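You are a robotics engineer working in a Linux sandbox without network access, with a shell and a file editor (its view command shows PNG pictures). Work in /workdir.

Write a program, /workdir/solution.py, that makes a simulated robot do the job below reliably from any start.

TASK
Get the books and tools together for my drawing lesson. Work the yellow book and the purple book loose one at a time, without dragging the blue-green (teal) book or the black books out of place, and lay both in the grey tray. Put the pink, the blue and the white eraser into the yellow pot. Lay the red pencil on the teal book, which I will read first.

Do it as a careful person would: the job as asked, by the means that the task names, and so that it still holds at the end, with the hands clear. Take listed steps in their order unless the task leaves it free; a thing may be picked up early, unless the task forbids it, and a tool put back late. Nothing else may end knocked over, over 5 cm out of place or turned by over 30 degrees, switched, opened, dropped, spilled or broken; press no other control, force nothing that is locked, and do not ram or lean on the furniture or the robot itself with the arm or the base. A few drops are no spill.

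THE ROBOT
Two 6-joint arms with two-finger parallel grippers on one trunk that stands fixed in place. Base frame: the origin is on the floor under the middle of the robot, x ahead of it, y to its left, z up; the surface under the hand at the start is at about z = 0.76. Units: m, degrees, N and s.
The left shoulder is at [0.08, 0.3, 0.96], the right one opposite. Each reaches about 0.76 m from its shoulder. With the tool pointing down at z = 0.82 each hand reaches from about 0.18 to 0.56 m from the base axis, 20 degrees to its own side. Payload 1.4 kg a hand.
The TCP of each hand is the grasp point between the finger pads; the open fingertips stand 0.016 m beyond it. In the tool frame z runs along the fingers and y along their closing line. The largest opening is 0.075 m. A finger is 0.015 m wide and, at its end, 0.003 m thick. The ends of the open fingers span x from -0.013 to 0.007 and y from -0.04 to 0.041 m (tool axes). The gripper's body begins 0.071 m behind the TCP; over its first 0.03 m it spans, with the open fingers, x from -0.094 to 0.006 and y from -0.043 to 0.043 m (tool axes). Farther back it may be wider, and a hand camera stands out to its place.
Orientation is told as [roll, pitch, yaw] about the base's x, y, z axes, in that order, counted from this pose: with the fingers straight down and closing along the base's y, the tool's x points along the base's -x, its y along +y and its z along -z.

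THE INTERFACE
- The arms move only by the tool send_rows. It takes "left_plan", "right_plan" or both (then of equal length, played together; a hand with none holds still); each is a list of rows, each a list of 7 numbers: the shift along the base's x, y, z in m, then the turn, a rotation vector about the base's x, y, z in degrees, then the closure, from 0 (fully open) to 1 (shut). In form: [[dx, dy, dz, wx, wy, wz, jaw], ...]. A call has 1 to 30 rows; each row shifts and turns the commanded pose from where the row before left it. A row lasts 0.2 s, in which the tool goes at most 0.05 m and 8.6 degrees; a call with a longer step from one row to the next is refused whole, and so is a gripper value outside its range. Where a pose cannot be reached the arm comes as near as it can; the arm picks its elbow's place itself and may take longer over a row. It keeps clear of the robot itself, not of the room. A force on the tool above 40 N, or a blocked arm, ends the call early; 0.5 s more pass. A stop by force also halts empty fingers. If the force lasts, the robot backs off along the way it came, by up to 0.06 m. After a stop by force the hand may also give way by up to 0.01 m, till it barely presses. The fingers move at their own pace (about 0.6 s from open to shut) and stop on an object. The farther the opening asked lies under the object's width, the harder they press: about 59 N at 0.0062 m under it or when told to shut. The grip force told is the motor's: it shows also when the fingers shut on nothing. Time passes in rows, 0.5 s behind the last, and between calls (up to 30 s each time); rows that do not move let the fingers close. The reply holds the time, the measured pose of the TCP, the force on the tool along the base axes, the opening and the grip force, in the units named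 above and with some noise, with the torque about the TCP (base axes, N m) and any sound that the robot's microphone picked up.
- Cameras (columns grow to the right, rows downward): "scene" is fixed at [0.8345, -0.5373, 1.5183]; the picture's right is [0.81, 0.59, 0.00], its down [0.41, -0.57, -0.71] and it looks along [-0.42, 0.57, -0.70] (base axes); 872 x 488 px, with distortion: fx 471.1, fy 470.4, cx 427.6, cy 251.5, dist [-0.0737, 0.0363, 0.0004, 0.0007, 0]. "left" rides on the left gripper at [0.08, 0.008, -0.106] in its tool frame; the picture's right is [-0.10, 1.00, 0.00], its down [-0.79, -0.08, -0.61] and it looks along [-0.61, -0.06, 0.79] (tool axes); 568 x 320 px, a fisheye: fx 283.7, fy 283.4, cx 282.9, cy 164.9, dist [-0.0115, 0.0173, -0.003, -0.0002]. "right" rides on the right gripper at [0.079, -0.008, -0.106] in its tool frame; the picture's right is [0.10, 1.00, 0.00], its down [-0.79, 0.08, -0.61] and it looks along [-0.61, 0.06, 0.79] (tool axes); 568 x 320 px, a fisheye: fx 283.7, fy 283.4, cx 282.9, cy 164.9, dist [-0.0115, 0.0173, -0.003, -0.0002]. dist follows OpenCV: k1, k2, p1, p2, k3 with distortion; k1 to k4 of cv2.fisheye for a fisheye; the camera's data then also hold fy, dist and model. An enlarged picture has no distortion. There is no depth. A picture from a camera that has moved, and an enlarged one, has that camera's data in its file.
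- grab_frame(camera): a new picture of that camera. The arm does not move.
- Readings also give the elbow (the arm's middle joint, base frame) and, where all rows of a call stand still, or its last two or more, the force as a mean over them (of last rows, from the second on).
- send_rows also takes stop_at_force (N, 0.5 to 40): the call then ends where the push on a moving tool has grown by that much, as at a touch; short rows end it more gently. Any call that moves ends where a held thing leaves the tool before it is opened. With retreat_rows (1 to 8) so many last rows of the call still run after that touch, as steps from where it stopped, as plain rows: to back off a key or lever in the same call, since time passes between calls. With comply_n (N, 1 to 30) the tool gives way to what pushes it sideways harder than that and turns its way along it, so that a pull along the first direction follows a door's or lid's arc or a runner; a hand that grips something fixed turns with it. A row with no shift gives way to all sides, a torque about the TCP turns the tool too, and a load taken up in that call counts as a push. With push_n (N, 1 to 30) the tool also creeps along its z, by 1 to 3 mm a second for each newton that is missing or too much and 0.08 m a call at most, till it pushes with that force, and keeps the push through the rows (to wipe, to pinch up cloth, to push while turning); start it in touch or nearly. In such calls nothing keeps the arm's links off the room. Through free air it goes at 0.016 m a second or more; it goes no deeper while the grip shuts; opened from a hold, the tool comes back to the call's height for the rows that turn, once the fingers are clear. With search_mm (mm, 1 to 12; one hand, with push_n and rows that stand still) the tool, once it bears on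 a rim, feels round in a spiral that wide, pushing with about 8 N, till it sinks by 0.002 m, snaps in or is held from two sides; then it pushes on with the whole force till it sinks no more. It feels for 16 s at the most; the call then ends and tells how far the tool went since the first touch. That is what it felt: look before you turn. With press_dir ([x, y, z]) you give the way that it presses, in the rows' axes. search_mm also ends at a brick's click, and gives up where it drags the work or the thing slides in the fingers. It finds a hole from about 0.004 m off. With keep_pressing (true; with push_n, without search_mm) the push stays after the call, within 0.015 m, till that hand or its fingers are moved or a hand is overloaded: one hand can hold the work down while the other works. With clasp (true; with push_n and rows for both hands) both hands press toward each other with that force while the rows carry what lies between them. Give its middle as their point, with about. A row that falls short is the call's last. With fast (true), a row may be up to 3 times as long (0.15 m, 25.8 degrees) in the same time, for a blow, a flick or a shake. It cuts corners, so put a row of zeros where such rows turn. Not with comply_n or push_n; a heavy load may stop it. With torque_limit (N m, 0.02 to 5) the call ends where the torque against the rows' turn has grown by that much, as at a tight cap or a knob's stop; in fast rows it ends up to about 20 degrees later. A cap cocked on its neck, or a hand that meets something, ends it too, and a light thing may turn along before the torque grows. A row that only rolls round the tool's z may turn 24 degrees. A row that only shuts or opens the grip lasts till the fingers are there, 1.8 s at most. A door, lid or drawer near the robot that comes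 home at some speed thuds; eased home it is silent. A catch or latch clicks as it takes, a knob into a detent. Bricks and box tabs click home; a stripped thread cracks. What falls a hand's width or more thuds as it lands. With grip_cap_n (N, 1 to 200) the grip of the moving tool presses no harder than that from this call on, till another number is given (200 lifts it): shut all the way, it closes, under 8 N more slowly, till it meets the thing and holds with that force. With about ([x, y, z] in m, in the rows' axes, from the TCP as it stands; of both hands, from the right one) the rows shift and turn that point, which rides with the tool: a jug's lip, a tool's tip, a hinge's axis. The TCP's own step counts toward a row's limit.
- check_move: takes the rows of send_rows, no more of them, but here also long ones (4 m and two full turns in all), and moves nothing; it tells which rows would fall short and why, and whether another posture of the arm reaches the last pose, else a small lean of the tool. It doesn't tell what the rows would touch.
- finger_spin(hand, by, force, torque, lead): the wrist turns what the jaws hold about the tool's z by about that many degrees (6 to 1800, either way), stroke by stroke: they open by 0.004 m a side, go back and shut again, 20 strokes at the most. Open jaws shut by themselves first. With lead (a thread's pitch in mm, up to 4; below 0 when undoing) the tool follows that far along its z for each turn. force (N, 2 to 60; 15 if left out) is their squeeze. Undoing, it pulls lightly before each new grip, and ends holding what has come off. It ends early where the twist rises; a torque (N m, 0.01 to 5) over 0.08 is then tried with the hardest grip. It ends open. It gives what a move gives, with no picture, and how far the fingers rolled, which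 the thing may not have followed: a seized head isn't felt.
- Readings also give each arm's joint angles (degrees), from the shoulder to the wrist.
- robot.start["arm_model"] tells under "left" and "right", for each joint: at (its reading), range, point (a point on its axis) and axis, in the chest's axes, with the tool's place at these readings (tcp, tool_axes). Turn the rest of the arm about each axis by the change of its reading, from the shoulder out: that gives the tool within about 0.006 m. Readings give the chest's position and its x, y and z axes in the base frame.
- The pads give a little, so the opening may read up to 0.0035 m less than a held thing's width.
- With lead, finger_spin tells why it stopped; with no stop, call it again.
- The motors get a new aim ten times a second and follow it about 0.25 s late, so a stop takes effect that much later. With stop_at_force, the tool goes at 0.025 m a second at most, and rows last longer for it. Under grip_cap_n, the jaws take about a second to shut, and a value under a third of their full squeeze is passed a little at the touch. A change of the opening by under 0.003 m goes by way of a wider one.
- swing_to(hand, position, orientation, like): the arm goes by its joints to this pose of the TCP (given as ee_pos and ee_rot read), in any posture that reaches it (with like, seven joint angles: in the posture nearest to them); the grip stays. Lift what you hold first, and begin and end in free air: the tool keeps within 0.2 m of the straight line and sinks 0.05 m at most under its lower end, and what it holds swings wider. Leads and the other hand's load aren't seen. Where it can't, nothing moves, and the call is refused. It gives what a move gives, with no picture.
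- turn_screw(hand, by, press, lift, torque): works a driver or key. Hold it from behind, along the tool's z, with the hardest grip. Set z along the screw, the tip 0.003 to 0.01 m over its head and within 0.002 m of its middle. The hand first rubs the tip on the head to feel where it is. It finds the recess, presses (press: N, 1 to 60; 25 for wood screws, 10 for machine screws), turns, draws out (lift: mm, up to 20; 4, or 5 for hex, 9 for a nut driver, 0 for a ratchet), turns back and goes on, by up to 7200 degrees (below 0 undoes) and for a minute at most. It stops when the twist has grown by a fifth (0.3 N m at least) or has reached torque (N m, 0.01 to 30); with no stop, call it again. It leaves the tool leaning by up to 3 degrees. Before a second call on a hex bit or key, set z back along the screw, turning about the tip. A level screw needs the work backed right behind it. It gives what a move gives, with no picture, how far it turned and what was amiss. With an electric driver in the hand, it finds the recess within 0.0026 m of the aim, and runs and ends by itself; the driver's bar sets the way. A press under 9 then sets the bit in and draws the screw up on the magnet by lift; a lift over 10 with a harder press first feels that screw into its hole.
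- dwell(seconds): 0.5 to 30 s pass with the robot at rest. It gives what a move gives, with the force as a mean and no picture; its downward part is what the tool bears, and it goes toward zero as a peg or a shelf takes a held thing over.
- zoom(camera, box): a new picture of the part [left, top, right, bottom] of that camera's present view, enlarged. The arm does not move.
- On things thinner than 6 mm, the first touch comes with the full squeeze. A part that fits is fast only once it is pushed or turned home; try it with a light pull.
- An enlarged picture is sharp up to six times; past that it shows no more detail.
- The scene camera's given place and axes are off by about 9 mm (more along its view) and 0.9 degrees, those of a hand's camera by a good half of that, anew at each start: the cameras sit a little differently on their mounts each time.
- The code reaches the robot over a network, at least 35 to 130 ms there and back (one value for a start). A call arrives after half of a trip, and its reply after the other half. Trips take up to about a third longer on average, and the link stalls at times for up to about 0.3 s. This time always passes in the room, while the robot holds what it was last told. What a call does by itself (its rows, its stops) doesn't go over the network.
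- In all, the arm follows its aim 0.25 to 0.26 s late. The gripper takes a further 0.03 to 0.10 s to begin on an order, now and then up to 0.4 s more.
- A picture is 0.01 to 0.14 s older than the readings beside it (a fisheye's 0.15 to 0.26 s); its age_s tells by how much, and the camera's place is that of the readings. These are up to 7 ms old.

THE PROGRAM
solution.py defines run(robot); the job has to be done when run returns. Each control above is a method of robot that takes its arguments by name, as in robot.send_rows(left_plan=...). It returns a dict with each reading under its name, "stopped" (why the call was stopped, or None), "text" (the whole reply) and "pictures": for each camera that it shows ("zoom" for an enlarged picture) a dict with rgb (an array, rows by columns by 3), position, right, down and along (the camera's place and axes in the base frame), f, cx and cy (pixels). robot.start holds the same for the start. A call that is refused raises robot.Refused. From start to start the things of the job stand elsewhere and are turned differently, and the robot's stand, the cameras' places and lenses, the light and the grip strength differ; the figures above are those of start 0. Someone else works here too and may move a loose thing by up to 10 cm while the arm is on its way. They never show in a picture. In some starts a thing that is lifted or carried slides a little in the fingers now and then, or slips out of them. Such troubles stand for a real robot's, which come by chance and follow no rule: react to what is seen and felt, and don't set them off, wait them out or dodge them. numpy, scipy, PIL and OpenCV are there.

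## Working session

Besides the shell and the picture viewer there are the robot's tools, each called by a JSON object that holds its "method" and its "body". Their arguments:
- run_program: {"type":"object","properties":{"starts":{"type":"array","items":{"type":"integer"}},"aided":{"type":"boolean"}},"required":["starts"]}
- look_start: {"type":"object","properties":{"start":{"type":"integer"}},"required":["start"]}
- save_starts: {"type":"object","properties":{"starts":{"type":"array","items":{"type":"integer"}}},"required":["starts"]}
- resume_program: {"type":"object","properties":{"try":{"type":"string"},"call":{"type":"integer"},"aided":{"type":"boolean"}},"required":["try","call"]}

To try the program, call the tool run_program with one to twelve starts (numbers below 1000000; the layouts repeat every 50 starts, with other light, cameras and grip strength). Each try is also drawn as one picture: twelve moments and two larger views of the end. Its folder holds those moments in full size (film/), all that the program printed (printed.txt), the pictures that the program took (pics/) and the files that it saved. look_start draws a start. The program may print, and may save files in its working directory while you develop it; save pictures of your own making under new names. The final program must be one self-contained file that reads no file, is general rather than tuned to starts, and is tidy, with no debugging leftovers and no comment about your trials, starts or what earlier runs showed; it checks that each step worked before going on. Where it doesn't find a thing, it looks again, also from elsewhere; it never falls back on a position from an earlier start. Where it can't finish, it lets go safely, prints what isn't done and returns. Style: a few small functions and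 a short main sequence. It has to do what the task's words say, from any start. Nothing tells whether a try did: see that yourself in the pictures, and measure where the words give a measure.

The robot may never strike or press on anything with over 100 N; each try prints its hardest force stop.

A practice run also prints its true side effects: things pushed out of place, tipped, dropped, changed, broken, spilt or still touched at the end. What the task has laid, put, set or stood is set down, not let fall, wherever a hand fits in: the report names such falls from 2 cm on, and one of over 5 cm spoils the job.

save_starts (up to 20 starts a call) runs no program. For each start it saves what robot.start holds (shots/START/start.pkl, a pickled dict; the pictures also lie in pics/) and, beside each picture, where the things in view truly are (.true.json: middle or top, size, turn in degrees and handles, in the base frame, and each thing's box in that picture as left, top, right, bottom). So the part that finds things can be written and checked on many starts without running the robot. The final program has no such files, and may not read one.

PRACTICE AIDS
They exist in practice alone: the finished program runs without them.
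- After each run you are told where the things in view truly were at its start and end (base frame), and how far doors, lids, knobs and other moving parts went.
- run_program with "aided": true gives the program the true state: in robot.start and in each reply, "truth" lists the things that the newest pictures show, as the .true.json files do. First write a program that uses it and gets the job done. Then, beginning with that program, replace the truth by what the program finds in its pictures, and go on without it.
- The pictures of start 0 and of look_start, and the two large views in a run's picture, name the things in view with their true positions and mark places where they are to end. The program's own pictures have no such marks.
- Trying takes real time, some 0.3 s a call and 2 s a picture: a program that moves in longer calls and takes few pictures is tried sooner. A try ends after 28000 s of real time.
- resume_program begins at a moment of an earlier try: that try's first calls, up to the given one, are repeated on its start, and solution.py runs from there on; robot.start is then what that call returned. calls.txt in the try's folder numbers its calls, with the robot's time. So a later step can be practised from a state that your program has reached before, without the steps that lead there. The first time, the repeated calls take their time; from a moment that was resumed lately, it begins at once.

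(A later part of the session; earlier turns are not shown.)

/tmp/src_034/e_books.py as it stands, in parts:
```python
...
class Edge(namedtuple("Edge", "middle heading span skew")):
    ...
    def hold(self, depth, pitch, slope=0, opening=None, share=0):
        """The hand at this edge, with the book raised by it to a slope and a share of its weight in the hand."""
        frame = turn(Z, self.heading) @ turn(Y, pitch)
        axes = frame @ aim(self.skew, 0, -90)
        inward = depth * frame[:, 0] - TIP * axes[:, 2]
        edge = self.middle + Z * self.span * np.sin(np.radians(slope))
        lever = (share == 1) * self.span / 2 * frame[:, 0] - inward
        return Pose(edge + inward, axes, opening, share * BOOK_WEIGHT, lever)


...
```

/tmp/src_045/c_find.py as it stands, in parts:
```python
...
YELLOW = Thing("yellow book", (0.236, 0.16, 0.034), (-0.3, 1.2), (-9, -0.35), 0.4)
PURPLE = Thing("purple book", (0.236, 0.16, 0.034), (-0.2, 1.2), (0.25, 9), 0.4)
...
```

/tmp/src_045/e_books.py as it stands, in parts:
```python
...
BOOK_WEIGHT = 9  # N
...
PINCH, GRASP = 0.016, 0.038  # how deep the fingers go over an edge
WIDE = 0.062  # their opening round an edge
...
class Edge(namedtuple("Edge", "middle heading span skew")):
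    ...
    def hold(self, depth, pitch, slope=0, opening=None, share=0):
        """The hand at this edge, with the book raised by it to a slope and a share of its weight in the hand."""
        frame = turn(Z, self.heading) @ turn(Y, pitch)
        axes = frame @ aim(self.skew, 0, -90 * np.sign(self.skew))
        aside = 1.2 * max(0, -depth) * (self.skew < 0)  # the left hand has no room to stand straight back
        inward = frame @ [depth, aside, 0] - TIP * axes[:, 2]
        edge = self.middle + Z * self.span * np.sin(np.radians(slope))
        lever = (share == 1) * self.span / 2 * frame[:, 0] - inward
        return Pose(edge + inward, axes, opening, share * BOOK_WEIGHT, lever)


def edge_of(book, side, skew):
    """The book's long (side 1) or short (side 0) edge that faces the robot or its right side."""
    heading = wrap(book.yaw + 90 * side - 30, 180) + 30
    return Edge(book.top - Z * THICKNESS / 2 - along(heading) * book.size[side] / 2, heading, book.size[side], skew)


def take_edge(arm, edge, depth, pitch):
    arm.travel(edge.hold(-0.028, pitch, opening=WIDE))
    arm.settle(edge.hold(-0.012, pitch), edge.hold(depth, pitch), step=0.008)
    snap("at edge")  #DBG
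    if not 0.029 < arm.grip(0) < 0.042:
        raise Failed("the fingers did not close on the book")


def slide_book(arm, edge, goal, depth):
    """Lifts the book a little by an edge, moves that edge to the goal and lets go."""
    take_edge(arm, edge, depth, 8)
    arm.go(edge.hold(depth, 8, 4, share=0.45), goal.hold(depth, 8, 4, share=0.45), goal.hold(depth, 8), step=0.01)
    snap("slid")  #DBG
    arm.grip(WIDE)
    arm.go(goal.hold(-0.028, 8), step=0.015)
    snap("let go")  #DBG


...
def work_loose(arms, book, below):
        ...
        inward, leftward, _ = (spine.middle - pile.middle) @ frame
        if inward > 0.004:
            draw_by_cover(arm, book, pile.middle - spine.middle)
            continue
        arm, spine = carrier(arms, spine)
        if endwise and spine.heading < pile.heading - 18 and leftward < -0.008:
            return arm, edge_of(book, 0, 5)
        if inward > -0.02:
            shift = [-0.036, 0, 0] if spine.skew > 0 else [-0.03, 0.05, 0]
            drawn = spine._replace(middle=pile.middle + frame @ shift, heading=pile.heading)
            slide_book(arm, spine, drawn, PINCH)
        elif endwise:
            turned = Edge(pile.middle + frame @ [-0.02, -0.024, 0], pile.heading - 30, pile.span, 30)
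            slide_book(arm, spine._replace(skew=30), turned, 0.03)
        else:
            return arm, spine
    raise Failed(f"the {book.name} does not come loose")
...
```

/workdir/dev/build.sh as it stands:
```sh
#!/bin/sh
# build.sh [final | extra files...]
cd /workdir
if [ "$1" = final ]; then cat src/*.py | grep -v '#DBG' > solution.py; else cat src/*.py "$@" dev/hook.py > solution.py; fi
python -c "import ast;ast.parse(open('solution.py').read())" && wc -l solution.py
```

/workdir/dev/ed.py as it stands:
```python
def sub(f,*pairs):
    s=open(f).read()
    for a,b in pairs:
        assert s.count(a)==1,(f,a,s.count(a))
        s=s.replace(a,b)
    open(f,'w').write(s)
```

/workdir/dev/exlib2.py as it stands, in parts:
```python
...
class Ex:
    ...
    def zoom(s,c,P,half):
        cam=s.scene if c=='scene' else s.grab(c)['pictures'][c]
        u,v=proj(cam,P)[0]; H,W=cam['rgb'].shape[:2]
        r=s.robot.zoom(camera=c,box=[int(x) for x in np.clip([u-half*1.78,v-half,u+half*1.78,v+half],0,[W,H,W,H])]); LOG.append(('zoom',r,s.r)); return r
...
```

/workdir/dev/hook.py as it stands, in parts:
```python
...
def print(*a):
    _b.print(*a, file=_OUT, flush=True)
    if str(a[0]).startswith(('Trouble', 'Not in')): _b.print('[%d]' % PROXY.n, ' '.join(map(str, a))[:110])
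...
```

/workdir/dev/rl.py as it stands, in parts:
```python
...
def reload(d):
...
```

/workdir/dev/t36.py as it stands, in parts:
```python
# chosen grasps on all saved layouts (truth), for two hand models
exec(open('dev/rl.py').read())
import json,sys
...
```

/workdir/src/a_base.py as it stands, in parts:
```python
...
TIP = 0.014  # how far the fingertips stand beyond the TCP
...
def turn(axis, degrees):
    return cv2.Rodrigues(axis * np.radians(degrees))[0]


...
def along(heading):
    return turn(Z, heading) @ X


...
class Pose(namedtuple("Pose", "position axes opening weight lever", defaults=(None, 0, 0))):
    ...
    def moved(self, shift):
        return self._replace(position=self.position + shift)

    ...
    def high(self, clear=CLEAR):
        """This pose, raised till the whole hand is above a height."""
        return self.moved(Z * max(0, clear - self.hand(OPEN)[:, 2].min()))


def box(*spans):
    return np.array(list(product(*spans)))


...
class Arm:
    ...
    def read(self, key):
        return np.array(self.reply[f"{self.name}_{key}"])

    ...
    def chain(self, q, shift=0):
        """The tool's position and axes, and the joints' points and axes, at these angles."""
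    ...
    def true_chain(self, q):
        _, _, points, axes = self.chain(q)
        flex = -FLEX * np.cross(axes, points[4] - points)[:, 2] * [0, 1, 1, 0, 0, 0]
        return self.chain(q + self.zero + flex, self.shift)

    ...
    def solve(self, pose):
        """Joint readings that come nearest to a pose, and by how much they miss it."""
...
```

{"method": "run_program", "body": {"starts": [290,241,242,243,244,245,246,247,248,249,253,267]}}

```text
start 290: the program ran to its end; ended at 817 s after 445 calls; force stops 0; side effects: none; picture: runs/045_start290/film.png
truly, at the start (base frame, m): book middle [0.246, 0.56, 0.913], turned 50.0 degrees; drawing tray middle [0.509, 0.368, 0.792], turned 45.0 degrees; book middle [0.26, 0.574, 0.879], turned 50.0 degrees; big eraser middle [0.231, 0.375, 0.766], turned 101.0 degrees; pencil pot middle [0.381, 0.091, 0.81], turned 55.0 degrees; eraser middle [0.547, 0.029, 0.766], turned -77.0 degrees; small eraser middle [0.483, 0.047, 0.765], turned 115.0 degrees; two B pencil middle [0.288, 0.221, 0.764], turned -30.0 degrees; book middle [0.269, 0.594, 0.845], turned 50.0 degrees; book middle [0.286, 0.605, 0.811], turned 50.0 degrees; book middle [0.283, 0.608, 0.777], turned 50.0 degrees; instrument drawer middle [0.245, 0.457, 0.659], slid to 0.0 (shut 0.0, open 0.32)
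truly, at the end (base frame, m): book middle [0.544, 0.387, 0.781], turned -147.0 degrees; drawing tray middle [0.51, 0.369, 0.792], turned 45.0 degrees; book middle [0.535, 0.381, 0.815], turned -151.0 degrees; pencil pot middle [0.382, 0.091, 0.81], turned 55.0 degrees; two B pencil middle [0.25, 0.591, 0.866], turned 134.0 degrees; book middle [0.269, 0.594, 0.845], turned 50.0 degrees; book middle [0.286, 0.605, 0.811], turned 52.0 degrees; book middle [0.283, 0.608, 0.777], turned 52.0 degrees; instrument drawer middle [0.245, 0.457, 0.659], slid to 0.0 (shut 0.0, open 0.32); long ruler middle [0.515, 0.741, 0.761], turned 133.0 degrees
truly, parts that move: instrument drawer slides from 0 (shut) to 320 (open) mm: 0 at the start, 0 to 0 on the way, 0 at the end; eraser drawer slides from 0 (shut) to 320 (open) mm: 0 at the start, 0 to 0 on the way, 0 at the end; shavings drawer slides from 0 (shut) to 50 (open) mm: 0 at the start, 0 to 0 on the way, 0 at the end; sharpener crank turns from 0 (shut) to 360 (open) degrees: 0 at the start, 0 to 0 on the way, 0 at the end
Trouble: the left arm does not reach
Trouble: the left arm does not reach
Trouble: the left arm does not reach
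Trouble: the left arm does not reach
Trouble: the left arm does not reach
Trouble: the left arm does not reach
Not in its place: nothing

start 241: the program ran to its end; ended at 600 s after 315 calls; force stops 0; side effects: none; picture: runs/045_start241/film.png
truly, at the start (base frame, m): book middle [0.57, 0.222, 0.913], turned 5.0 degrees; drawing tray middle [0.62, -0.1, 0.792], turned 0.0 degrees; book middle [0.59, 0.222, 0.879], turned 5.0 degrees; big eraser middle [0.32, -0.006, 0.766], turned -41.0 degrees; pencil pot middle [0.372, -0.199, 0.81], turned -52.0 degrees; eraser middle [0.419, -0.311, 0.766], turned -25.0 degrees; small eraser middle [0.323, -0.385, 0.765], turned -72.0 degrees; two B pencil middle [0.326, 0.1, 0.764], turned -119.0 degrees; book middle [0.61, 0.23, 0.845], turned 5.0 degrees; book middle [0.63, 0.226, 0.811], turned 5.0 degrees; book middle [0.63, 0.23, 0.777], turned 5.0 degrees; hard pencil middle [0.65, -0.35, 0.764], turned -8.0 degrees; soft pencil middle [0.645, -0.385, 0.764], turned 3.0 degrees; shavings drawer middle [0.716, -0.515, 0.781], slid to 0.0 (shut 0.0, open 0.05); sharpener crank middle [0.72, -0.584, 0.819], turned to 0.0 degrees (shut 0.0, open 360.0)
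truly, at the end (base frame, m): book middle [0.655, -0.094, 0.781], turned -61.0 degrees; drawing tray middle [0.62, -0.1, 0.792], turned 0.0 degrees; book middle [0.638, -0.094, 0.815], turned -126.0 degrees; pencil pot middle [0.372, -0.199, 0.81], turned -53.0 degrees; two B pencil middle [0.595, 0.227, 0.866], turned -120.0 degrees; book middle [0.61, 0.23, 0.845], turned -21.0 degrees
truly, parts that move: shavings drawer slides from 0 (shut) to 50 (open) mm: 0 at the start, 0 to 0 on the way, 0 at the end; sharpener crank turns from 0 (shut) to 360 (open) degrees: 0 at the start, 0 to 0 on the way, 0 at the end; instrument drawer slides from 0 (shut) to 320 (open) mm: 0 at the start, 0 to 0 on the way, 0 at the end; eraser drawer slides from 0 (shut) to 320 (open) mm: 0 at the start, 0 to 0 on the way, 0 at the end; lamp switch turns from -10 (shut) to 10 (open) degrees: 10 at the start, 10 to 10 on the way, 10 at the end; pencil drawer slides from 0 (shut) to 320 (open) mm: 0 at the start, 0 to 0 on the way, 0 at the end
Not in its place: nothing

start 242: the program ran to its end; ended at 605 s after 317 calls; force stops 0; side effects: none; picture: runs/045_start242/film.png
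truly, at the start (base frame, m): book middle [0.52, 0.222, 0.913], turned 5.0 degrees; drawing tray middle [0.57, -0.1, 0.792], turned 0.0 degrees; book middle [0.54, 0.222, 0.879], turned 5.0 degrees; big eraser middle [0.359, 0.024, 0.766], turned -57.0 degrees; pencil pot middle [0.308, -0.162, 0.81], turned -155.0 degrees; eraser middle [0.393, -0.282, 0.766], turned -117.0 degrees; small eraser middle [0.282, -0.369, 0.765], turned 58.0 degrees; two B pencil middle [0.28, 0.053, 0.764], turned 119.0 degrees; book middle [0.56, 0.23, 0.845], turned 5.0 degrees; hard pencil middle [0.6, -0.35, 0.764], turned -8.0 degrees; soft pencil middle [0.595, -0.385, 0.764], turned 3.0 degrees; book middle [0.58, 0.226, 0.811], turned 5.0 degrees; book middle [0.58, 0.23, 0.777], turned 5.0 degrees; shavings drawer middle [0.666, -0.515, 0.781], slid to 0.0 (shut 0.0, open 0.05); sharpener crank middle [0.67, -0.584, 0.819], turned to 0.0 degrees (shut 0.0, open 360.0); colour pencil middle [0.79, -0.285, 0.764], turned 1.0 degrees
truly, at the end (base frame, m): book middle [0.599, -0.089, 0.781], turned -24.0 degrees; drawing tray middle [0.57, -0.1, 0.792], turned 0.0 degrees; book middle [0.578, -0.089, 0.815], turned -13.0 degrees; pencil pot middle [0.308, -0.162, 0.81], turned -155.0 degrees; two B pencil middle [0.549, 0.23, 0.866], turned 60.0 degrees; book middle [0.56, 0.23, 0.845], turned -35.0 degrees
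truly, parts that move: shavings drawer slides from 0 (shut) to 50 (open) mm: 0 at the start, 0 to 0 on the way, 0 at the end; sharpener crank turns from 0 (shut) to 360 (open) degrees: 0 at the start, 0 to 0 on the way, 0 at the end; instrument drawer slides from 0 (shut) to 320 (open) mm: 0 at the start, 0 to 0 on the way, 0 at the end; eraser drawer slides from 0 (shut) to 320 (open) mm: 0 at the start, 0 to 0 on the way, 0 at the end; pencil drawer slides from 0 (shut) to 320 (open) mm: 0 at the start, 0 to 0 on the way, 0 at the end
Not in its place: nothing

start 243: the program ran to its end; ended at 694 s after 363 calls; force stops 0; side effects: none; picture: runs/045_start243/film.png
truly, at the start (base frame, m): book middle [0.62, 0.272, 0.913], turned 5.0 degrees; drawing tray middle [0.67, -0.05, 0.792], turned 0.0 degrees; book middle [0.64, 0.272, 0.879], turned 5.0 degrees; big eraser middle [0.484, 0.026, 0.766], turned 105.0 degrees; pencil pot middle [0.408, -0.105, 0.81], turned 121.0 degrees; eraser middle [0.379, -0.28, 0.766], turned 160.0 degrees; small eraser middle [0.376, -0.223, 0.765], turned 114.0 degrees; two B pencil middle [0.404, 0.148, 0.764], turned 80.0 degrees; book middle [0.66, 0.28, 0.845], turned 5.0 degrees; book middle [0.68, 0.276, 0.811], turned 5.0 degrees; book middle [0.68, 0.28, 0.777], turned 5.0 degrees; soft pencil middle [0.695, -0.335, 0.764], turned 3.0 degrees; hard pencil middle [0.7, -0.3, 0.764], turned -8.0 degrees; shavings drawer middle [0.766, -0.465, 0.781], slid to 0.0 (shut 0.0, open 0.05)
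truly, at the end (base frame, m): book middle [0.707, -0.043, 0.781], turned -162.0 degrees; drawing tray middle [0.67, -0.05, 0.792], turned 0.0 degrees; book middle [0.693, -0.046, 0.815], turned -34.0 degrees; pencil pot middle [0.404, -0.104, 0.81], turned 128.0 degrees; two B pencil middle [0.65, 0.277, 0.866], turned 119.0 degrees; book middle [0.66, 0.28, 0.845], turned 4.0 degrees
truly, parts that move: shavings drawer slides from 0 (shut) to 50 (open) mm: 0 at the start, 0 to 0 on the way, 0 at the end; instrument drawer slides from 0 (shut) to 320 (open) mm: 0 at the start, 0 to 0 on the way, 0 at the end; eraser drawer slides from 0 (shut) to 320 (open) mm: 0 at the start, 0 to 0 on the way, 0 at the end; sharpener crank turns from 0 (shut) to 360 (open) degrees: 0 at the start, 0 to 0 on the way, 0 at the end; lamp head turns from -25 (shut) to 20 (open) degrees: 0 at the start, 0 to 0 on the way, 0 at the end
Trouble: something is in the way of the left hand
Not in its place: nothing

start 244: the program ran to its end; ended at 644 s after 349 calls; force stops 0; side effects: none; picture: runs/045_start244/film.png
truly, at the start (base frame, m): book middle [0.52, 0.222, 0.913], turned 5.0 degrees; drawing tray middle [0.57, -0.1, 0.792], turned 0.0 degrees; book middle [0.54, 0.222, 0.879], turned 5.0 degrees; big eraser middle [0.372, 0.023, 0.766], turned 74.0 degrees; pencil pot middle [0.352, -0.132, 0.81], turned 179.0 degrees; eraser middle [0.401, -0.369, 0.766], turned -68.0 degrees; small eraser middle [0.282, -0.186, 0.765], turned -84.0 degrees; two B pencil middle [0.298, 0.092, 0.764], turned 90.0 degrees; book middle [0.56, 0.23, 0.845], turned 5.0 degrees; hard pencil middle [0.6, -0.35, 0.764], turned -8.0 degrees; soft pencil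 middle [0.595, -0.385, 0.764], turned 3.0 degrees; book middle [0.58, 0.226, 0.811], turned 5.0 degrees; book middle [0.58, 0.23, 0.777], turned 5.0 degrees; shavings drawer middle [0.666, -0.515, 0.781], slid to 0.0 (shut 0.0, open 0.05); sharpener crank middle [0.67, -0.584, 0.819], turned to 0.0 degrees (shut 0.0, open 360.0); colour pencil middle [0.79, -0.285, 0.764], turned 1.0 degrees
truly, at the end (base frame, m): book middle [0.601, -0.089, 0.781], turned -48.0 degrees; drawing tray middle [0.57, -0.1, 0.792], turned 0.0 degrees; book middle [0.584, -0.09, 0.815], turned -21.0 degrees; pencil pot middle [0.352, -0.134, 0.81], turned 180.0 degrees; two B pencil middle [0.542, 0.226, 0.866], turned 60.0 degrees; book middle [0.56, 0.23, 0.845], turned 4.0 degrees
truly, parts that move: shavings drawer slides from 0 (shut) to 50 (open) mm: 0 at the start, 0 to 0 on the way, 0 at the end; sharpener crank turns from 0 (shut) to 360 (open) degrees: 0 at the start, 0 to 0 on the way, 0 at the end; instrument drawer slides from 0 (shut) to 320 (open) mm: 0 at the start, 0 to 0 on the way, 0 at the end; eraser drawer slides from 0 (shut) to 320 (open) mm: 0 at the start, 0 to 0 on the way, 0 at the end; lamp head turns from -25 (shut) to 20 (open) degrees: 0 at the start, 0 to 0 on the way, 0 at the end
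Trouble: the white eraser is not in the fingers
Not in its place: nothing

start 245: the program ran to its end; ended at 653 s after 333 calls; force stops 0; side effects: none; picture: runs/045_start245/film.png
truly, at the start (base frame, m): book middle [0.52, 0.272, 0.913], turned 5.0 degrees; drawing tray middle [0.57, -0.05, 0.792], turned 0.0 degrees; book middle [0.54, 0.272, 0.879], turned 5.0 degrees; big eraser middle [0.398, 0.116, 0.766], turned 54.0 degrees; pencil pot middle [0.379, -0.063, 0.81], turned 96.0 degrees; eraser middle [0.356, -0.22, 0.766], turned 138.0 degrees; small eraser middle [0.328, -0.341, 0.765], turned -84.0 degrees; two B pencil middle [0.293, 0.041, 0.764], turned 177.0 degrees; book middle [0.56, 0.28, 0.845], turned 5.0 degrees; soft pencil middle [0.595, -0.335, 0.764], turned 3.0 degrees; hard pencil middle [0.6, -0.3, 0.764], turned -8.0 degrees; book middle [0.58, 0.276, 0.811], turned 5.0 degrees; book middle [0.58, 0.28, 0.777], turned 5.0 degrees; shavings drawer middle [0.666, -0.465, 0.781], slid to 0.0 (shut 0.0, open 0.05); colour pencil middle [0.79, -0.235, 0.764], turned 1.0 degrees; colour pencil middle [0.8, -0.2, 0.764], turned -2.0 degrees
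truly, at the end (base frame, m): book middle [0.597, -0.038, 0.781], turned -25.0 degrees; drawing tray middle [0.57, -0.05, 0.792], turned 0.0 degrees; book middle [0.581, -0.043, 0.815], turned -6.0 degrees; pencil pot middle [0.379, -0.064, 0.81], turned 96.0 degrees; small eraser middle [0.391, -0.073, 0.787], turned 33.0 degrees; two B pencil middle [0.546, 0.275, 0.866], turned -90.0 degrees; book middle [0.56, 0.28, 0.845], turned 4.0 degrees
truly, parts that move: shavings drawer slides from 0 (shut) to 50 (open) mm: 0 at the start, 0 to 0 on the way, 0 at the end; instrument drawer slides from 0 (shut) to 320 (open) mm: 0 at the start, 0 to 0 on the way, 0 at the end; eraser drawer slides from 0 (shut) to 320 (open) mm: 0 at the start, 0 to 0 on the way, 0 at the end; sharpener crank turns from 0 (shut) to 360 (open) degrees: 0 at the start, 0 to 0 on the way, 0 at the end
Not in its place: nothing

start 246: the program ran to its end; ended at 615 s after 329 calls; force stops 0; side effects: none; picture: runs/045_start246/film.png
truly, at the start (base frame, m): book middle [0.57, 0.172, 0.913], turned 5.0 degrees; drawing tray middle [0.62, -0.15, 0.792], turned 0.0 degrees; book middle [0.59, 0.172, 0.879], turned 5.0 degrees; big eraser middle [0.328, 0.005, 0.766], turned -34.0 degrees; pencil pot middle [0.422, -0.17, 0.81], turned -102.0 degrees; eraser middle [0.434, -0.413, 0.766], turned 118.0 degrees; small eraser middle [0.352, -0.362, 0.765], turned 120.0 degrees; two B pencil middle [0.325, -0.138, 0.764], turned 114.0 degrees; book middle [0.61, 0.18, 0.845], turned 5.0 degrees; book middle [0.63, 0.176, 0.811], turned 5.0 degrees; book middle [0.63, 0.18, 0.777], turned 5.0 degrees; hard pencil middle [0.65, -0.4, 0.764], turned -8.0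 degrees; soft pencil middle [0.645, -0.435, 0.764], turned 3.0 degrees; shavings drawer middle [0.716, -0.565, 0.781], slid to 0.0 (shut 0.0, open 0.05)
truly, at the end (base frame, m): book middle [0.651, -0.147, 0.781], turned -40.0 degrees; drawing tray middle [0.62, -0.15, 0.792], turned 0.0 degrees; book middle [0.633, -0.143, 0.815], turned -21.0 degrees; pencil pot middle [0.422, -0.17, 0.81], turned -102.0 degrees; two B pencil middle [0.588, 0.189, 0.866], turned 120.0 degrees; book middle [0.61, 0.18, 0.845], turned 4.0 degrees
truly, parts that move: shavings drawer slides from 0 (shut) to 50 (open) mm: 0 at the start, 0 to 0 on the way, 0 at the end; instrument drawer slides from 0 (shut) to 320 (open) mm: 0 at the start, 0 to 0 on the way, 0 at the end; eraser drawer slides from 0 (shut) to 320 (open) mm: 0 at the start, 0 to 0 on the way, 0 at the end; lamp head turns from -25 (shut) to 20 (open) degrees: 0 at the start, 0 to 0 on the way, 0 at the end; lamp switch turns from -10 (shut) to 10 (open) degrees: 10 at the start, 10 to 10 on the way, 10 at the end; pencil drawer slides from 0 (shut) to 320 (open) mm: 0 at the start, 0 to 0 on the way, 0 at the end; sharpener crank turns from 0 (shut) to 360 (open) degrees: 0 at the start, 0 to 0 on the way, 0 at the end
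Not in its place: nothing

start 247: the program ran to its end; ended at 647 s after 337 calls; force stops 0; side effects: none; picture: runs/045_start247/film.png
truly, at the start (base frame, m): book middle [0.62, 0.272, 0.913], turned 5.0 degrees; drawing tray middle [0.667, -0.068, 0.792], turned 2.0 degrees; book middle [0.64, 0.272, 0.879], turned 5.0 degrees; big eraser middle [0.461, 0.075, 0.766], turned -77.0 degrees; pencil pot middle [0.453, -0.1, 0.81], turned -30.0 degrees; eraser middle [0.484, -0.226, 0.766], turned 9.0 degrees; small eraser middle [0.402, -0.273, 0.765], turned -40.0 degrees; two B pencil middle [0.398, 0.073, 0.764], turned 71.0 degrees; book middle [0.66, 0.28, 0.845], turned 5.0 degrees; book middle [0.68, 0.276, 0.811], turned 5.0 degrees; book middle [0.68, 0.28, 0.777], turned 5.0 degrees; soft pencil middle [0.695, -0.335, 0.764], turned 3.0 degrees; hard pencil middle [0.7, -0.3, 0.764], turned -8.0 degrees; shavings drawer middle [0.766, -0.465, 0.781], slid to 0.0 (shut 0.0, open 0.05); sharpener crank middle [0.77, -0.534, 0.819], turned to 0.0 degrees (shut 0.0, open 360.0)
truly, at the end (base frame, m): book middle [0.696, -0.06, 0.781], turned -109.0 degrees; drawing tray middle [0.667, -0.068, 0.792], turned 2.0 degrees; book middle [0.683, -0.06, 0.815], turned -47.0 degrees; pencil pot middle [0.452, -0.098, 0.81], turned -30.0 degrees; two B pencil middle [0.643, 0.271, 0.866], turned -120.0 degrees; book middle [0.66, 0.28, 0.845], turned 4.0 degrees
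truly, parts that move: shavings drawer slides from 0 (shut) to 50 (open) mm: 0 at the start, 0 to 0 on the way, 0 at the end; sharpener crank turns from 0 (shut) to 360 (open) degrees: 0 at the start, 0 to 0 on the way, 0 at the end; instrument drawer slides from 0 (shut) to 320 (open) mm: 0 at the start, 0 to 0 on the way, 0 at the end; eraser drawer slides from 0 (shut) to 320 (open) mm: 0 at the start, 0 to 0 on the way, 0 at the end; lamp head turns from -25 (shut) to 20 (open) degrees: 0 at the start, 0 to 0 on the way, 0 at the end
Not in its place: nothing

start 248: the program ran to its end; ended at 599 s after 322 calls; force stops 0; side effects: none; picture: runs/045_start248/film.png
truly, at the start (base frame, m): book middle [0.52, 0.222, 0.913], turned 5.0 degrees; drawing tray middle [0.57, -0.1, 0.792], turned 0.0 degrees; book middle [0.54, 0.222, 0.879], turned 5.0 degrees; big eraser middle [0.362, 0.011, 0.766], turned -3.0 degrees; pencil pot middle [0.322, -0.088, 0.81], turned -87.0 degrees; eraser middle [0.304, -0.177, 0.766], turned 115.0 degrees; small eraser middle [0.311, -0.386, 0.765], turned -150.0 degrees; two B pencil middle [0.28, 0.106, 0.764], turned 154.0 degrees; book middle [0.56, 0.23, 0.845], turned 5.0 degrees; hard pencil middle [0.6, -0.35, 0.764], turned -8.0 degrees; soft pencil middle [0.595, -0.385, 0.764], turned 3.0 degrees; book middle [0.58, 0.226, 0.811], turned 5.0 degrees; book middle [0.58, 0.23, 0.777], turned 5.0 degrees; shavings drawer middle [0.666, -0.515, 0.781], slid to 0.0 (shut 0.0, open 0.05); sharpener crank middle [0.67, -0.584, 0.819], turned to 0.0 degrees (shut 0.0, open 360.0); colour pencil middle [0.79, -0.285, 0.764], turned 1.0 degrees
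truly, at the end (base frame, m): book middle [0.614, -0.084, 0.781], turned -17.0 degrees; drawing tray middle [0.572, -0.1, 0.792], turned 0.0 degrees; book middle [0.591, -0.092, 0.815], turned 0.0 degrees; pencil pot middle [0.322, -0.089, 0.81], turned -87.0 degrees; two B pencil middle [0.548, 0.23, 0.866], turned 60.0 degrees; book middle [0.56, 0.23, 0.845], turned 4.0 degrees
truly, parts that move: shavings drawer slides from 0 (shut) to 50 (open) mm: 0 at the start, 0 to 0 on the way, 0 at the end; sharpener crank turns from 0 (shut) to 360 (open) degrees: 0 at the start, 0 to 0 on the way, 0 at the end; instrument drawer slides from 0 (shut) to 320 (open) mm: 0 at the start, 0 to 0 on the way, 0 at the end; eraser drawer slides from 0 (shut) to 320 (open) mm: 0 at the start, 0 to 0 on the way, 0 at the end; lamp head turns from -25 (shut) to 20 (open) degrees: 0 at the start, 0 to 0 on the way, 0 at the end
Not in its place: nothing

start 249: the program ran to its end; ended at 855 s after 425 calls; force stops 0; side effects: none; picture: runs/045_start249/film.png
truly, at the start (base frame, m): book middle [0.52, 0.222, 0.913], turned 5.0 degrees; drawing tray middle [0.57, -0.1, 0.792], turned 0.0 degrees; book middle [0.54, 0.222, 0.879], turned 5.0 degrees; big eraser middle [0.343, -0.009, 0.766], turned 40.0 degrees; pencil pot middle [0.294, -0.146, 0.81], turned 15.0 degrees; eraser middle [0.476, -0.33, 0.766], turned -116.0 degrees; small eraser middle [0.344, -0.292, 0.765], turned 47.0 degrees; two B pencil middle [0.312, 0.112, 0.764], turned 135.0 degrees; book middle [0.56, 0.23, 0.845], turned 5.0 degrees; hard pencil middle [0.6, -0.35, 0.764], turned -8.0 degrees; soft pencil middle [0.595, -0.385, 0.764], turned 3.0 degrees;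 book middle [0.58, 0.226, 0.811], turned 5.0 degrees; book middle [0.58, 0.23, 0.777], turned 5.0 degrees; shavings drawer middle [0.666, -0.515, 0.781], slid to 0.0 (shut 0.0, open 0.05); sharpener crank middle [0.67, -0.584, 0.819], turned to 0.0 degrees (shut 0.0, open 360.0); colour pencil middle [0.79, -0.285, 0.764], turned 1.0 degrees
truly, at the end (base frame, m): book middle [0.602, -0.088, 0.781], turned -65.0 degrees; drawing tray middle [0.57, -0.1, 0.792], turned 0.0 degrees; book middle [0.586, -0.088, 0.815], turned -31.0 degrees; pencil pot middle [0.294, -0.146, 0.81], turned 15.0 degrees; two B pencil middle [0.545, 0.228, 0.866], turned -91.0 degrees; book middle [0.56, 0.23, 0.845], turned 4.0 degrees
truly, parts that move: shavings drawer slides from 0 (shut) to 50 (open) mm: 0 at the start, 0 to 0 on the way, 0 at the end; sharpener crank turns from 0 (shut) to 360 (open) degrees: 0 at the start, 0 to 0 on the way, 0 at the end; instrument drawer slides from 0 (shut) to 320 (open) mm: 0 at the start, 0 to 0 on the way, 0 at the end; lamp head turns from -25 (shut) to 20 (open) degrees: 0 at the start, 0 to 0 on the way, 0 at the end; eraser drawer slides from 0 (shut) to 320 (open) mm: 0 at the start, 0 to 0 on the way, 0 at the end; pencil drawer slides from 0 (shut) to 320 (open) mm: 0 at the start, 0 to 0 on the way, 0 at the end
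Trouble: the book slipped out of the fingers
Trouble: the book slipped out of the fingers
Not in its place: nothing

start 253: the program ran to its end; ended at 643 s after 346 calls; force stops 1, the hardest at 40 N; side effects: none; picture: runs/045_start253/film.png
truly, at the start (base frame, m): book middle [0.57, 0.222, 0.913], turned 5.0 degrees; drawing tray middle [0.62, -0.1, 0.792], turned 0.0 degrees; book middle [0.59, 0.222, 0.879], turned 5.0 degrees; big eraser middle [0.344, 0.03, 0.766], turned -171.0 degrees; pencil pot middle [0.439, -0.168, 0.81], turned 180.0 degrees; eraser middle [0.397, -0.253, 0.766], turned -133.0 degrees; small eraser middle [0.327, -0.169, 0.765], turned -135.0 degrees; two B pencil middle [0.332, 0.106, 0.764], turned -149.0 degrees; book middle [0.61, 0.23, 0.845], turned 5.0 degrees; book middle [0.63, 0.226, 0.811], turned 5.0 degrees; book middle [0.63, 0.23, 0.777], turned 5.0 degrees; hard pencil middle [0.65, -0.35, 0.764], turned -8.0 degrees; soft pencil middle [0.645, -0.385, 0.764], turned 3.0 degrees; shavings drawer middle [0.716, -0.515, 0.781], slid to 0.0 (shut 0.0, open 0.05); sharpener crank middle [0.72, -0.584, 0.819], turned to 0.0 degrees (shut 0.0, open 360.0)
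truly, at the end (base frame, m): book middle [0.662, -0.092, 0.781], turned -28.0 degrees; drawing tray middle [0.621, -0.1, 0.792], turned 0.0 degrees; book middle [0.639, -0.093, 0.815], turned -22.0 degrees; pencil pot middle [0.44, -0.168, 0.81], turned 180.0 degrees; two B pencil middle [0.598, 0.227, 0.866], turned -120.0 degrees; book middle [0.61, 0.23, 0.845], turned 4.0 degrees
truly, parts that move: shavings drawer slides from 0 (shut) to 50 (open) mm: 0 at the start, 0 to 0 on the way, 0 at the end; sharpener crank turns from 0 (shut) to 360 (open) degrees: 0 at the start, 0 to 0 on the way, 0 at the end; instrument drawer slides from 0 (shut) to 320 (open) mm: 0 at the start, 0 to 0 on the way, 0 at the end; eraser drawer slides from 0 (shut) to 320 (open) mm: 0 at the start, 0 to 0 on the way, 0 at the end; lamp head turns from -25 (shut) to 20 (open) degrees: 0 at the start, 0 to 0 on the way, 0 at the end; lamp switch turns from -10 (shut) to 10 (open) degrees: 10 at the start, 10 to 10 on the way, 10 at the end; pencil drawer slides from 0 (shut) to 320 (open) mm: 0 at the start, 0 to 0 on the way, 0 at the end
Trouble: stopped in row 6 (right hand): the force on the tool passed its limit at 40 N (the readings are from after the stop); the commanded pose is now the measured one
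Not in its place: nothing

start 267: the program ran to its end; ended at 628 s after 326 calls; force stops 0; side effects: none; picture: runs/045_start267/film.png
truly, at the start (base frame, m): book middle [0.57, 0.272, 0.913], turned 5.0 degrees; drawing tray middle [0.62, -0.05, 0.792], turned 0.0 degrees; book middle [0.59, 0.272, 0.879], turned 5.0 degrees; big eraser middle [0.446, 0.124, 0.766], turned -174.0 degrees; pencil pot middle [0.397, -0.099, 0.81], turned -65.0 degrees; eraser middle [0.305, -0.15, 0.766], turned -179.0 degrees; small eraser middle [0.426, -0.288, 0.765], turned -64.0 degrees; two B pencil middle [0.365, 0.081, 0.764], turned 69.0 degrees; book middle [0.61, 0.28, 0.845], turned 5.0 degrees; book middle [0.63, 0.276, 0.811], turned 5.0 degrees; book middle [0.63, 0.28, 0.777], turned 5.0 degrees; soft pencil middle [0.645, -0.335, 0.764], turned 3.0 degrees; hard pencil middle [0.65, -0.3, 0.764], turned -8.0 degrees; shavings drawer middle [0.716, -0.465, 0.781], slid to 0.0 (shut 0.0, open 0.05); sharpener crank middle [0.72, -0.534, 0.819], turned to 0.0 degrees (shut 0.0, open 360.0)
truly, at the end (base frame, m): book middle [0.648, -0.046, 0.781], turned -28.0 degrees; drawing tray middle [0.62, -0.05, 0.792], turned 0.0 degrees; book middle [0.631, -0.043, 0.815], turned -15.0 degrees; pencil pot middle [0.397, -0.099, 0.81], turned -65.0 degrees; two B pencil middle [0.595, 0.278, 0.866], turned 120.0 degrees; book middle [0.61, 0.28, 0.845], turned 4.0 degrees
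truly, parts that move: shavings drawer slides from 0 (shut) to 50 (open) mm: 0 at the start, 0 to 0 on the way, 0 at the end; sharpener crank turns from 0 (shut) to 360 (open) degrees: 0 at the start, 0 to 0 on the way, 0 at the end; instrument drawer slides from 0 (shut) to 320 (open) mm: 0 at the start, 0 to 0 on the way, 0 at the end; eraser drawer slides from 0 (shut) to 320 (open) mm: 0 at the start, 0 to 0 on the way, 0 at the end; lamp head turns from -25 (shut) to 20 (open) degrees: 0 at the start, 0 to 0 on the way, 0 at the end
Not in its place: nothing
```

```bash
cd /workdir; for s in 290 253 243 249; do echo == $s; grep -n -B2 "swing_to" runs/045_start$s/calls.txt | awk '{print $1,$2,$4}' | sed 's/^[0-9]*[-:]//' | tr '\n' ';'; echo; done; ls runs/045_start290/pics | head -5;  ls runs/045_start290/pics | grep png | wc -l; awk '{printf "%s ", substr($4,1,2)}' runs/045_start290/calls.txt | cut -c190-800
```

```text
== 290
134 256.9 send_rows;135 257.9 dwell;136 258.7 swing_to;-  ;156 300.1 send_rows;157 301.1 dwell;158 301.9 swing_to;-  ;178 343.1 send_rows;179 344.2 dwell;180 345.0 swing_to;-  ;200 386.6 send_rows;201 387.7 dwell;202 388.5 swing_to;-  ;222 430.2 send_rows;223 431.2 dwell;224 432.0 swing_to;-  ;244 473.9 send_rows;245 474.9 dwell;246 475.7 swing_to;
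== 253
233 454.0 send_rows;234 455.1 dwell;235 455.9 swing_to;
== 243

== 249
107 218.3 send_rows;108 219.4 dwell;109 220.2 swing_to;-  ;165 351.2 send_rows;166 352.2 dwell;167 353.0 swing_to;
000_left.json
000_left.png
000_right.json
000_right.png
000_scene.json
86
se se se dw gr se dw gr se se dw gr se dw gr se se se se se se se se se se se dw gr se dw gr se se se se se se se se se se se se se se se se se se dw gr se dw gr se se dw gr se dw gr se se dw gr se dw gr se se se dw sw se se se se se dw gr se dw gr se se dw gr se dw gr se se se dw sw se se se se se dw gr se dw gr se se dw gr se dw gr se se se dw sw se se se se se dw gr se dw gr se se dw gr se dw gr se se se dw sw se se se se se dw gr se dw gr se se dw gr se dw gr se se se dw sw se se se se se dw gr se dw gr se se dw gr se dw gr se se se dw sw se se se se se dw gr se dw gr se se dw gr se dw gr se se se se
```

View /workdir/runs/045_start290/film.png

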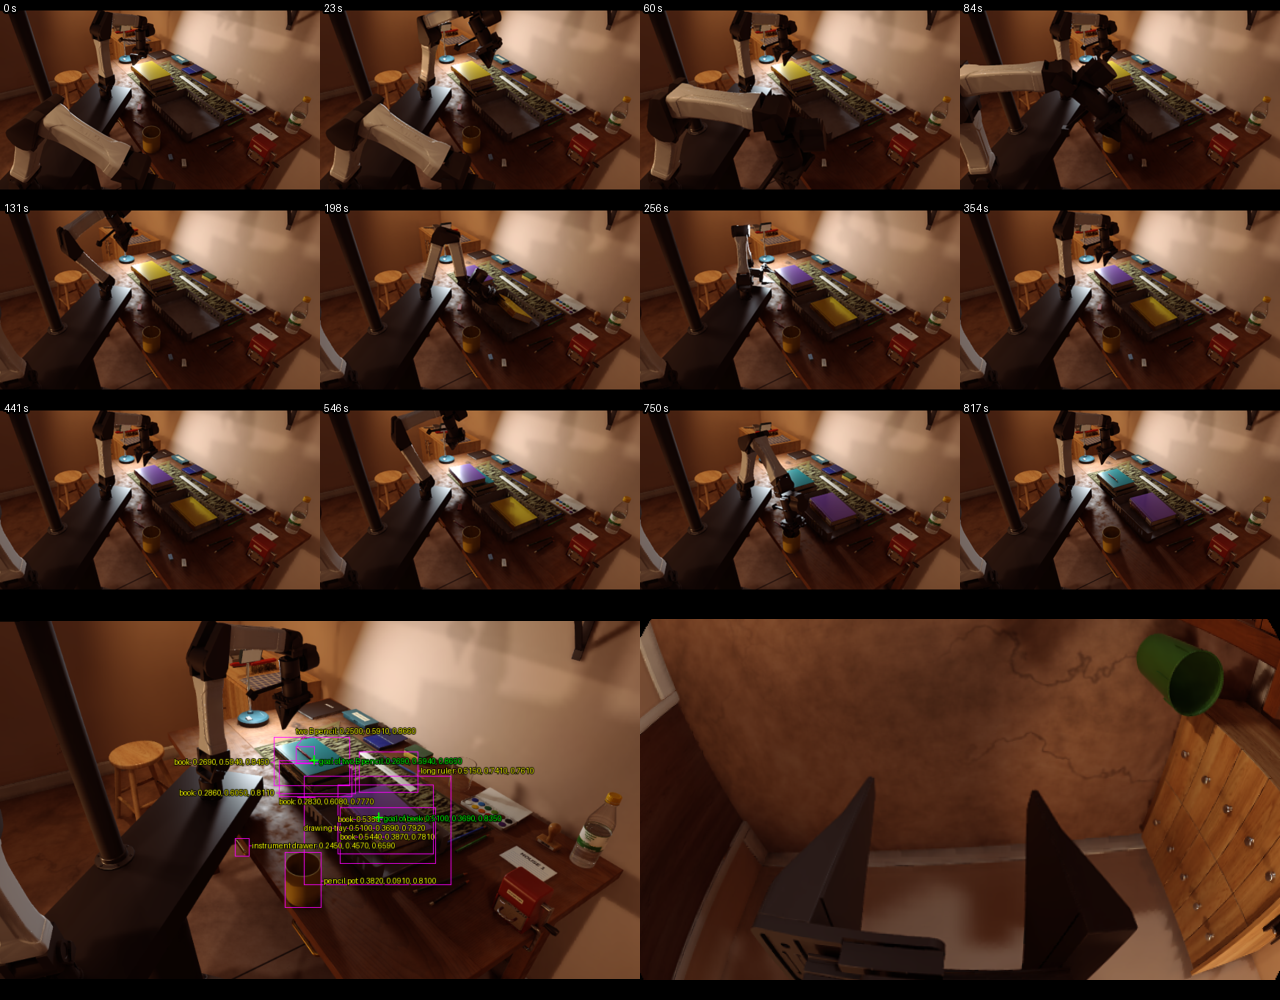

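```bash
cd /workdir && python - <<'E'
exec(open('dev/ed.py').read())
sub('src/e_books.py',('''        aside = 1.2 * max(0, -depth) * (self.skew < 0)  # the left hand has no room to stand straight back
        inward = frame @ [depth, aside, 0] - TIP * axes[:, 2]
''','''        inward = depth * frame[:, 0] - TIP * axes[:, 2]
'''),('''share * BOOK_WEIGHT, lever)
''','''share * BOOK_WEIGHT, lever)

    def stand_off(self, gap, pitch):
        """The open hand short of this edge. The left hand stands aside as well, to keep clear of its shoulder."""
        aside = (self.skew < 0) * (gap + 0.02) * along(self.heading + 90)
        return self.hold(-gap, pitch, opening=WIDE).moved(aside)
'''),('edge.hold(-0.028, pitch, opening=WIDE)','edge.stand_off(0.028, pitch)'),('edge.hold(-0.012, pitch)','edge.stand_off(0.012, pitch)'),('goal.hold(-0.028, 8)','goal.stand_off(0.028, 8)'),('[-0.03, 0.05, 0]','[-0.03, 0.04, 0]'))
E
cat > dev/t26.py <<'E'
exec(open('dev/rl.py').read())
A,V,TT,S=reload('runs/044_start190');a=A['left']
cam=box((0,.1),(-.02,.02),(-.1,-.15))
for b,top in (YELLOW,[.243,.555,.93]),(PURPLE,[.257,.569,.896]):
    b.top,b.yaw=np.array(top),135
    for sh in [0,0,0],[-.03,.04,0]:
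        e=edge_of(b,1,-30);g=e._replace(middle=e.middle+turn(Z,45)@sh);o=[]
        for p in g.hold(PINCH,8),g.stand_off(.012,8),g.stand_off(.012,12),g.stand_off(.028,8),g.stand_off(.028,8).high():
            q,err=a.solve(p);P,R=a.chain(q)[:2];o.append('%s e%s y%.3f'%(' '.join('%4d'%x for x in q[[3,4]]),((a.true_chain(q)[0]-p.position)@turn(Z,45)*1000).round().astype(int),(P+cam@R.T)[:,1].min()))
        print(b.name[:3],' | '.join(o))
E
python dev/t26.py; sed -n 222,236p runs/045_start253/calls.txt | awk '{printf "%s:%s:%s ",$1,$2,substr($4,1,2)}'; cat > solution.py <<'E'
def run(robot):
    print({k[6:]: v for k, v in robot.start.items() if k.startswith("right_")})
    r = robot.zoom(camera="scene", box=[200, 120, 680, 480])
    print([(t["name"], t["centre"]) for t in r["truth"] if "eraser" in t["name"]])
E
```

```text
yel  -28    8 e[0 0 0] y0.370 |   57    8 e[0 0 0] y0.373 |   49   11 e[0 0 0] y0.374 |   77   11 e[0 0 0] y0.375 |   86   11 e[ 4 -1 -1] y0.368
yel   63    8 e[0 0 0] y0.378 |   86   15 e[0 0 0] y0.381 |   81   17 e[0 0 0] y0.383 |   86   19 e[ 1 -1 -1] y0.379 |   86   16 e[11 -2 -4] y0.368
pur  -62   11 e[0 0 0] y0.384 |   16    6 e[0 0 0] y0.387 |   18   10 e[0 0 0] y0.388 |   55    8 e[0 0 0] y0.388 |   86    8 e[1 0 0] y0.387
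pur   29    6 e[0 0 0] y0.391 |   75   12 e[0 0 0] y0.396 |   66   14 e[0 0 0] y0.396 |   85   16 e[0 0 0] y0.396 |   86   13 e[ 7 -2 -2] y0.384
222:438.7:dw 223:438.9:gr 224:442.1:se 225:443.1:dw 226:443.2:gr 227:444.3:ch 228:447.9:se 229:449.0:dw 230:449.1:gr 231:451.0:se 232:452.1:se 233:454.0:se 234:455.1:dw 235:455.9:sw 236:457.6:se 
```

{"method": "resume_program", "body": {"try": "045_start253", "call": 233, "aided": true}}

```text
start 253: the program ran to its end; ended at 454 s after 1 calls; force stops 1, the hardest at 40 N; side effects: none; picture: runs/046_start253/film.png
truly, at the start (base frame, m): book middle [0.57, 0.222, 0.913], turned 5.0 degrees; drawing tray middle [0.62, -0.1, 0.792], turned 0.0 degrees; book middle [0.59, 0.222, 0.879], turned 5.0 degrees; big eraser middle [0.344, 0.03, 0.766], turned -171.0 degrees; pencil pot middle [0.439, -0.168, 0.81], turned 180.0 degrees; eraser middle [0.397, -0.253, 0.766], turned -133.0 degrees; small eraser middle [0.327, -0.169, 0.765], turned -135.0 degrees; two B pencil middle [0.332, 0.106, 0.764], turned -149.0 degrees; book middle [0.61, 0.23, 0.845], turned 5.0 degrees; book middle [0.63, 0.226, 0.811], turned 5.0 degrees; book middle [0.63, 0.23, 0.777], turned 5.0 degrees; hard pencil middle [0.65, -0.35, 0.764], turned -8.0 degrees; soft pencil middle [0.645, -0.385, 0.764], turned 3.0 degrees; shavings drawer middle [0.716, -0.515, 0.781], slid to 0.0 (shut 0.0, open 0.05); sharpener crank middle [0.72, -0.584, 0.819], turned to 0.0 degrees (shut 0.0, open 360.0)
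truly, at the end (base frame, m): book middle [0.662, -0.092, 0.781], turned -28.0 degrees; drawing tray middle [0.621, -0.1, 0.792], turned 0.0 degrees; book middle [0.639, -0.093, 0.815], turned -22.0 degrees; big eraser middle [0.443, -0.167, 0.771], turned -157.0 degrees; pencil pot middle [0.44, -0.168, 0.81], turned 180.0 degrees; eraser middle [0.397, -0.253, 0.766], turned -133.0 degrees; small eraser middle [0.327, -0.169, 0.765], turned -135.0 degrees; two B pencil middle [0.332, 0.106, 0.764], turned -149.0 degrees; book middle [0.61, 0.23, 0.845], turned 15.0 degrees; eraser drawer middle [0.497, -0.257, 0.659], slid to 0.0 (shut 0.0, open 0.32); hard pencil middle [0.65, -0.35, 0.764], turned -8.0 degrees; soft pencil middle [0.645, -0.385, 0.764], turned 3.0 degrees; instrument drawer middle [0.497, 0.15, 0.659], slid to 0.0 (shut 0.0, open 0.32); pencil drawer middle [0.497, 0.557, 0.659], slid to 0.0 (shut 0.0, open 0.32)
truly, parts that move: shavings drawer slides from 0 (shut) to 50 (open) mm: 0 at the start, 0 to 0 on the way, 0 at the end; sharpener crank turns from 0 (shut) to 360 (open) degrees: 0 at the start, 0 to 0 on the way, 0 at the end; lamp head turns from -25 (shut) to 20 (open) degrees: 0 at the start, 0 to 0 on the way, 0 at the end; lamp switch turns from -10 (shut) to 10 (open) degrees: 10 at the start, 10 to 10 on the way, 10 at the end; eraser drawer slides from 0 (shut) to 320 (open) mm: 0 at the start, 0 to 0 on the way, 0 at the end; instrument drawer slides from 0 (shut) to 320 (open) mm: 0 at the start, 0 to 0 on the way, 0 at the end; pencil drawer slides from 0 (shut) to 320 (open) mm: 0 at the start, 0 to 0 on the way, 0 at the end
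{'ee_pos': [0.324, -0.1732, 0.779], 'ee_rot': [-5.2, -40.8, 52.3], 'contact_force': [-0.6, -0.7, 1.9], 'ft_torque': [0.01, 0.07, 0.04], 'grip_width': 0.0361, 'grasp_force': 0.0, 'joint angles': [20.4, 10.4, 0.0, 158.4, -27.4, 74.5, -24.5], 'elbow': [0.123, -0.2759, 1.22]}
[('big eraser', [0.443, -0.167, 0.771]), ('eraser', [0.397, -0.253, 0.766]), ('small eraser', [0.327, -0.169, 0.765])]
```

```bash
cd /workdir && dev/build.sh final; python - <<'E'
import cv2,glob,numpy as np
f=sorted(glob.glob('runs/046_start253/pics/*zoom*.png'))[-1];im=cv2.imread(f);cv2.imwrite('/tmp/p.png',cv2.resize((255*(im/255.)**.6).astype('uint8'),(800,600)))
E
```

```text
981 solution.py
```

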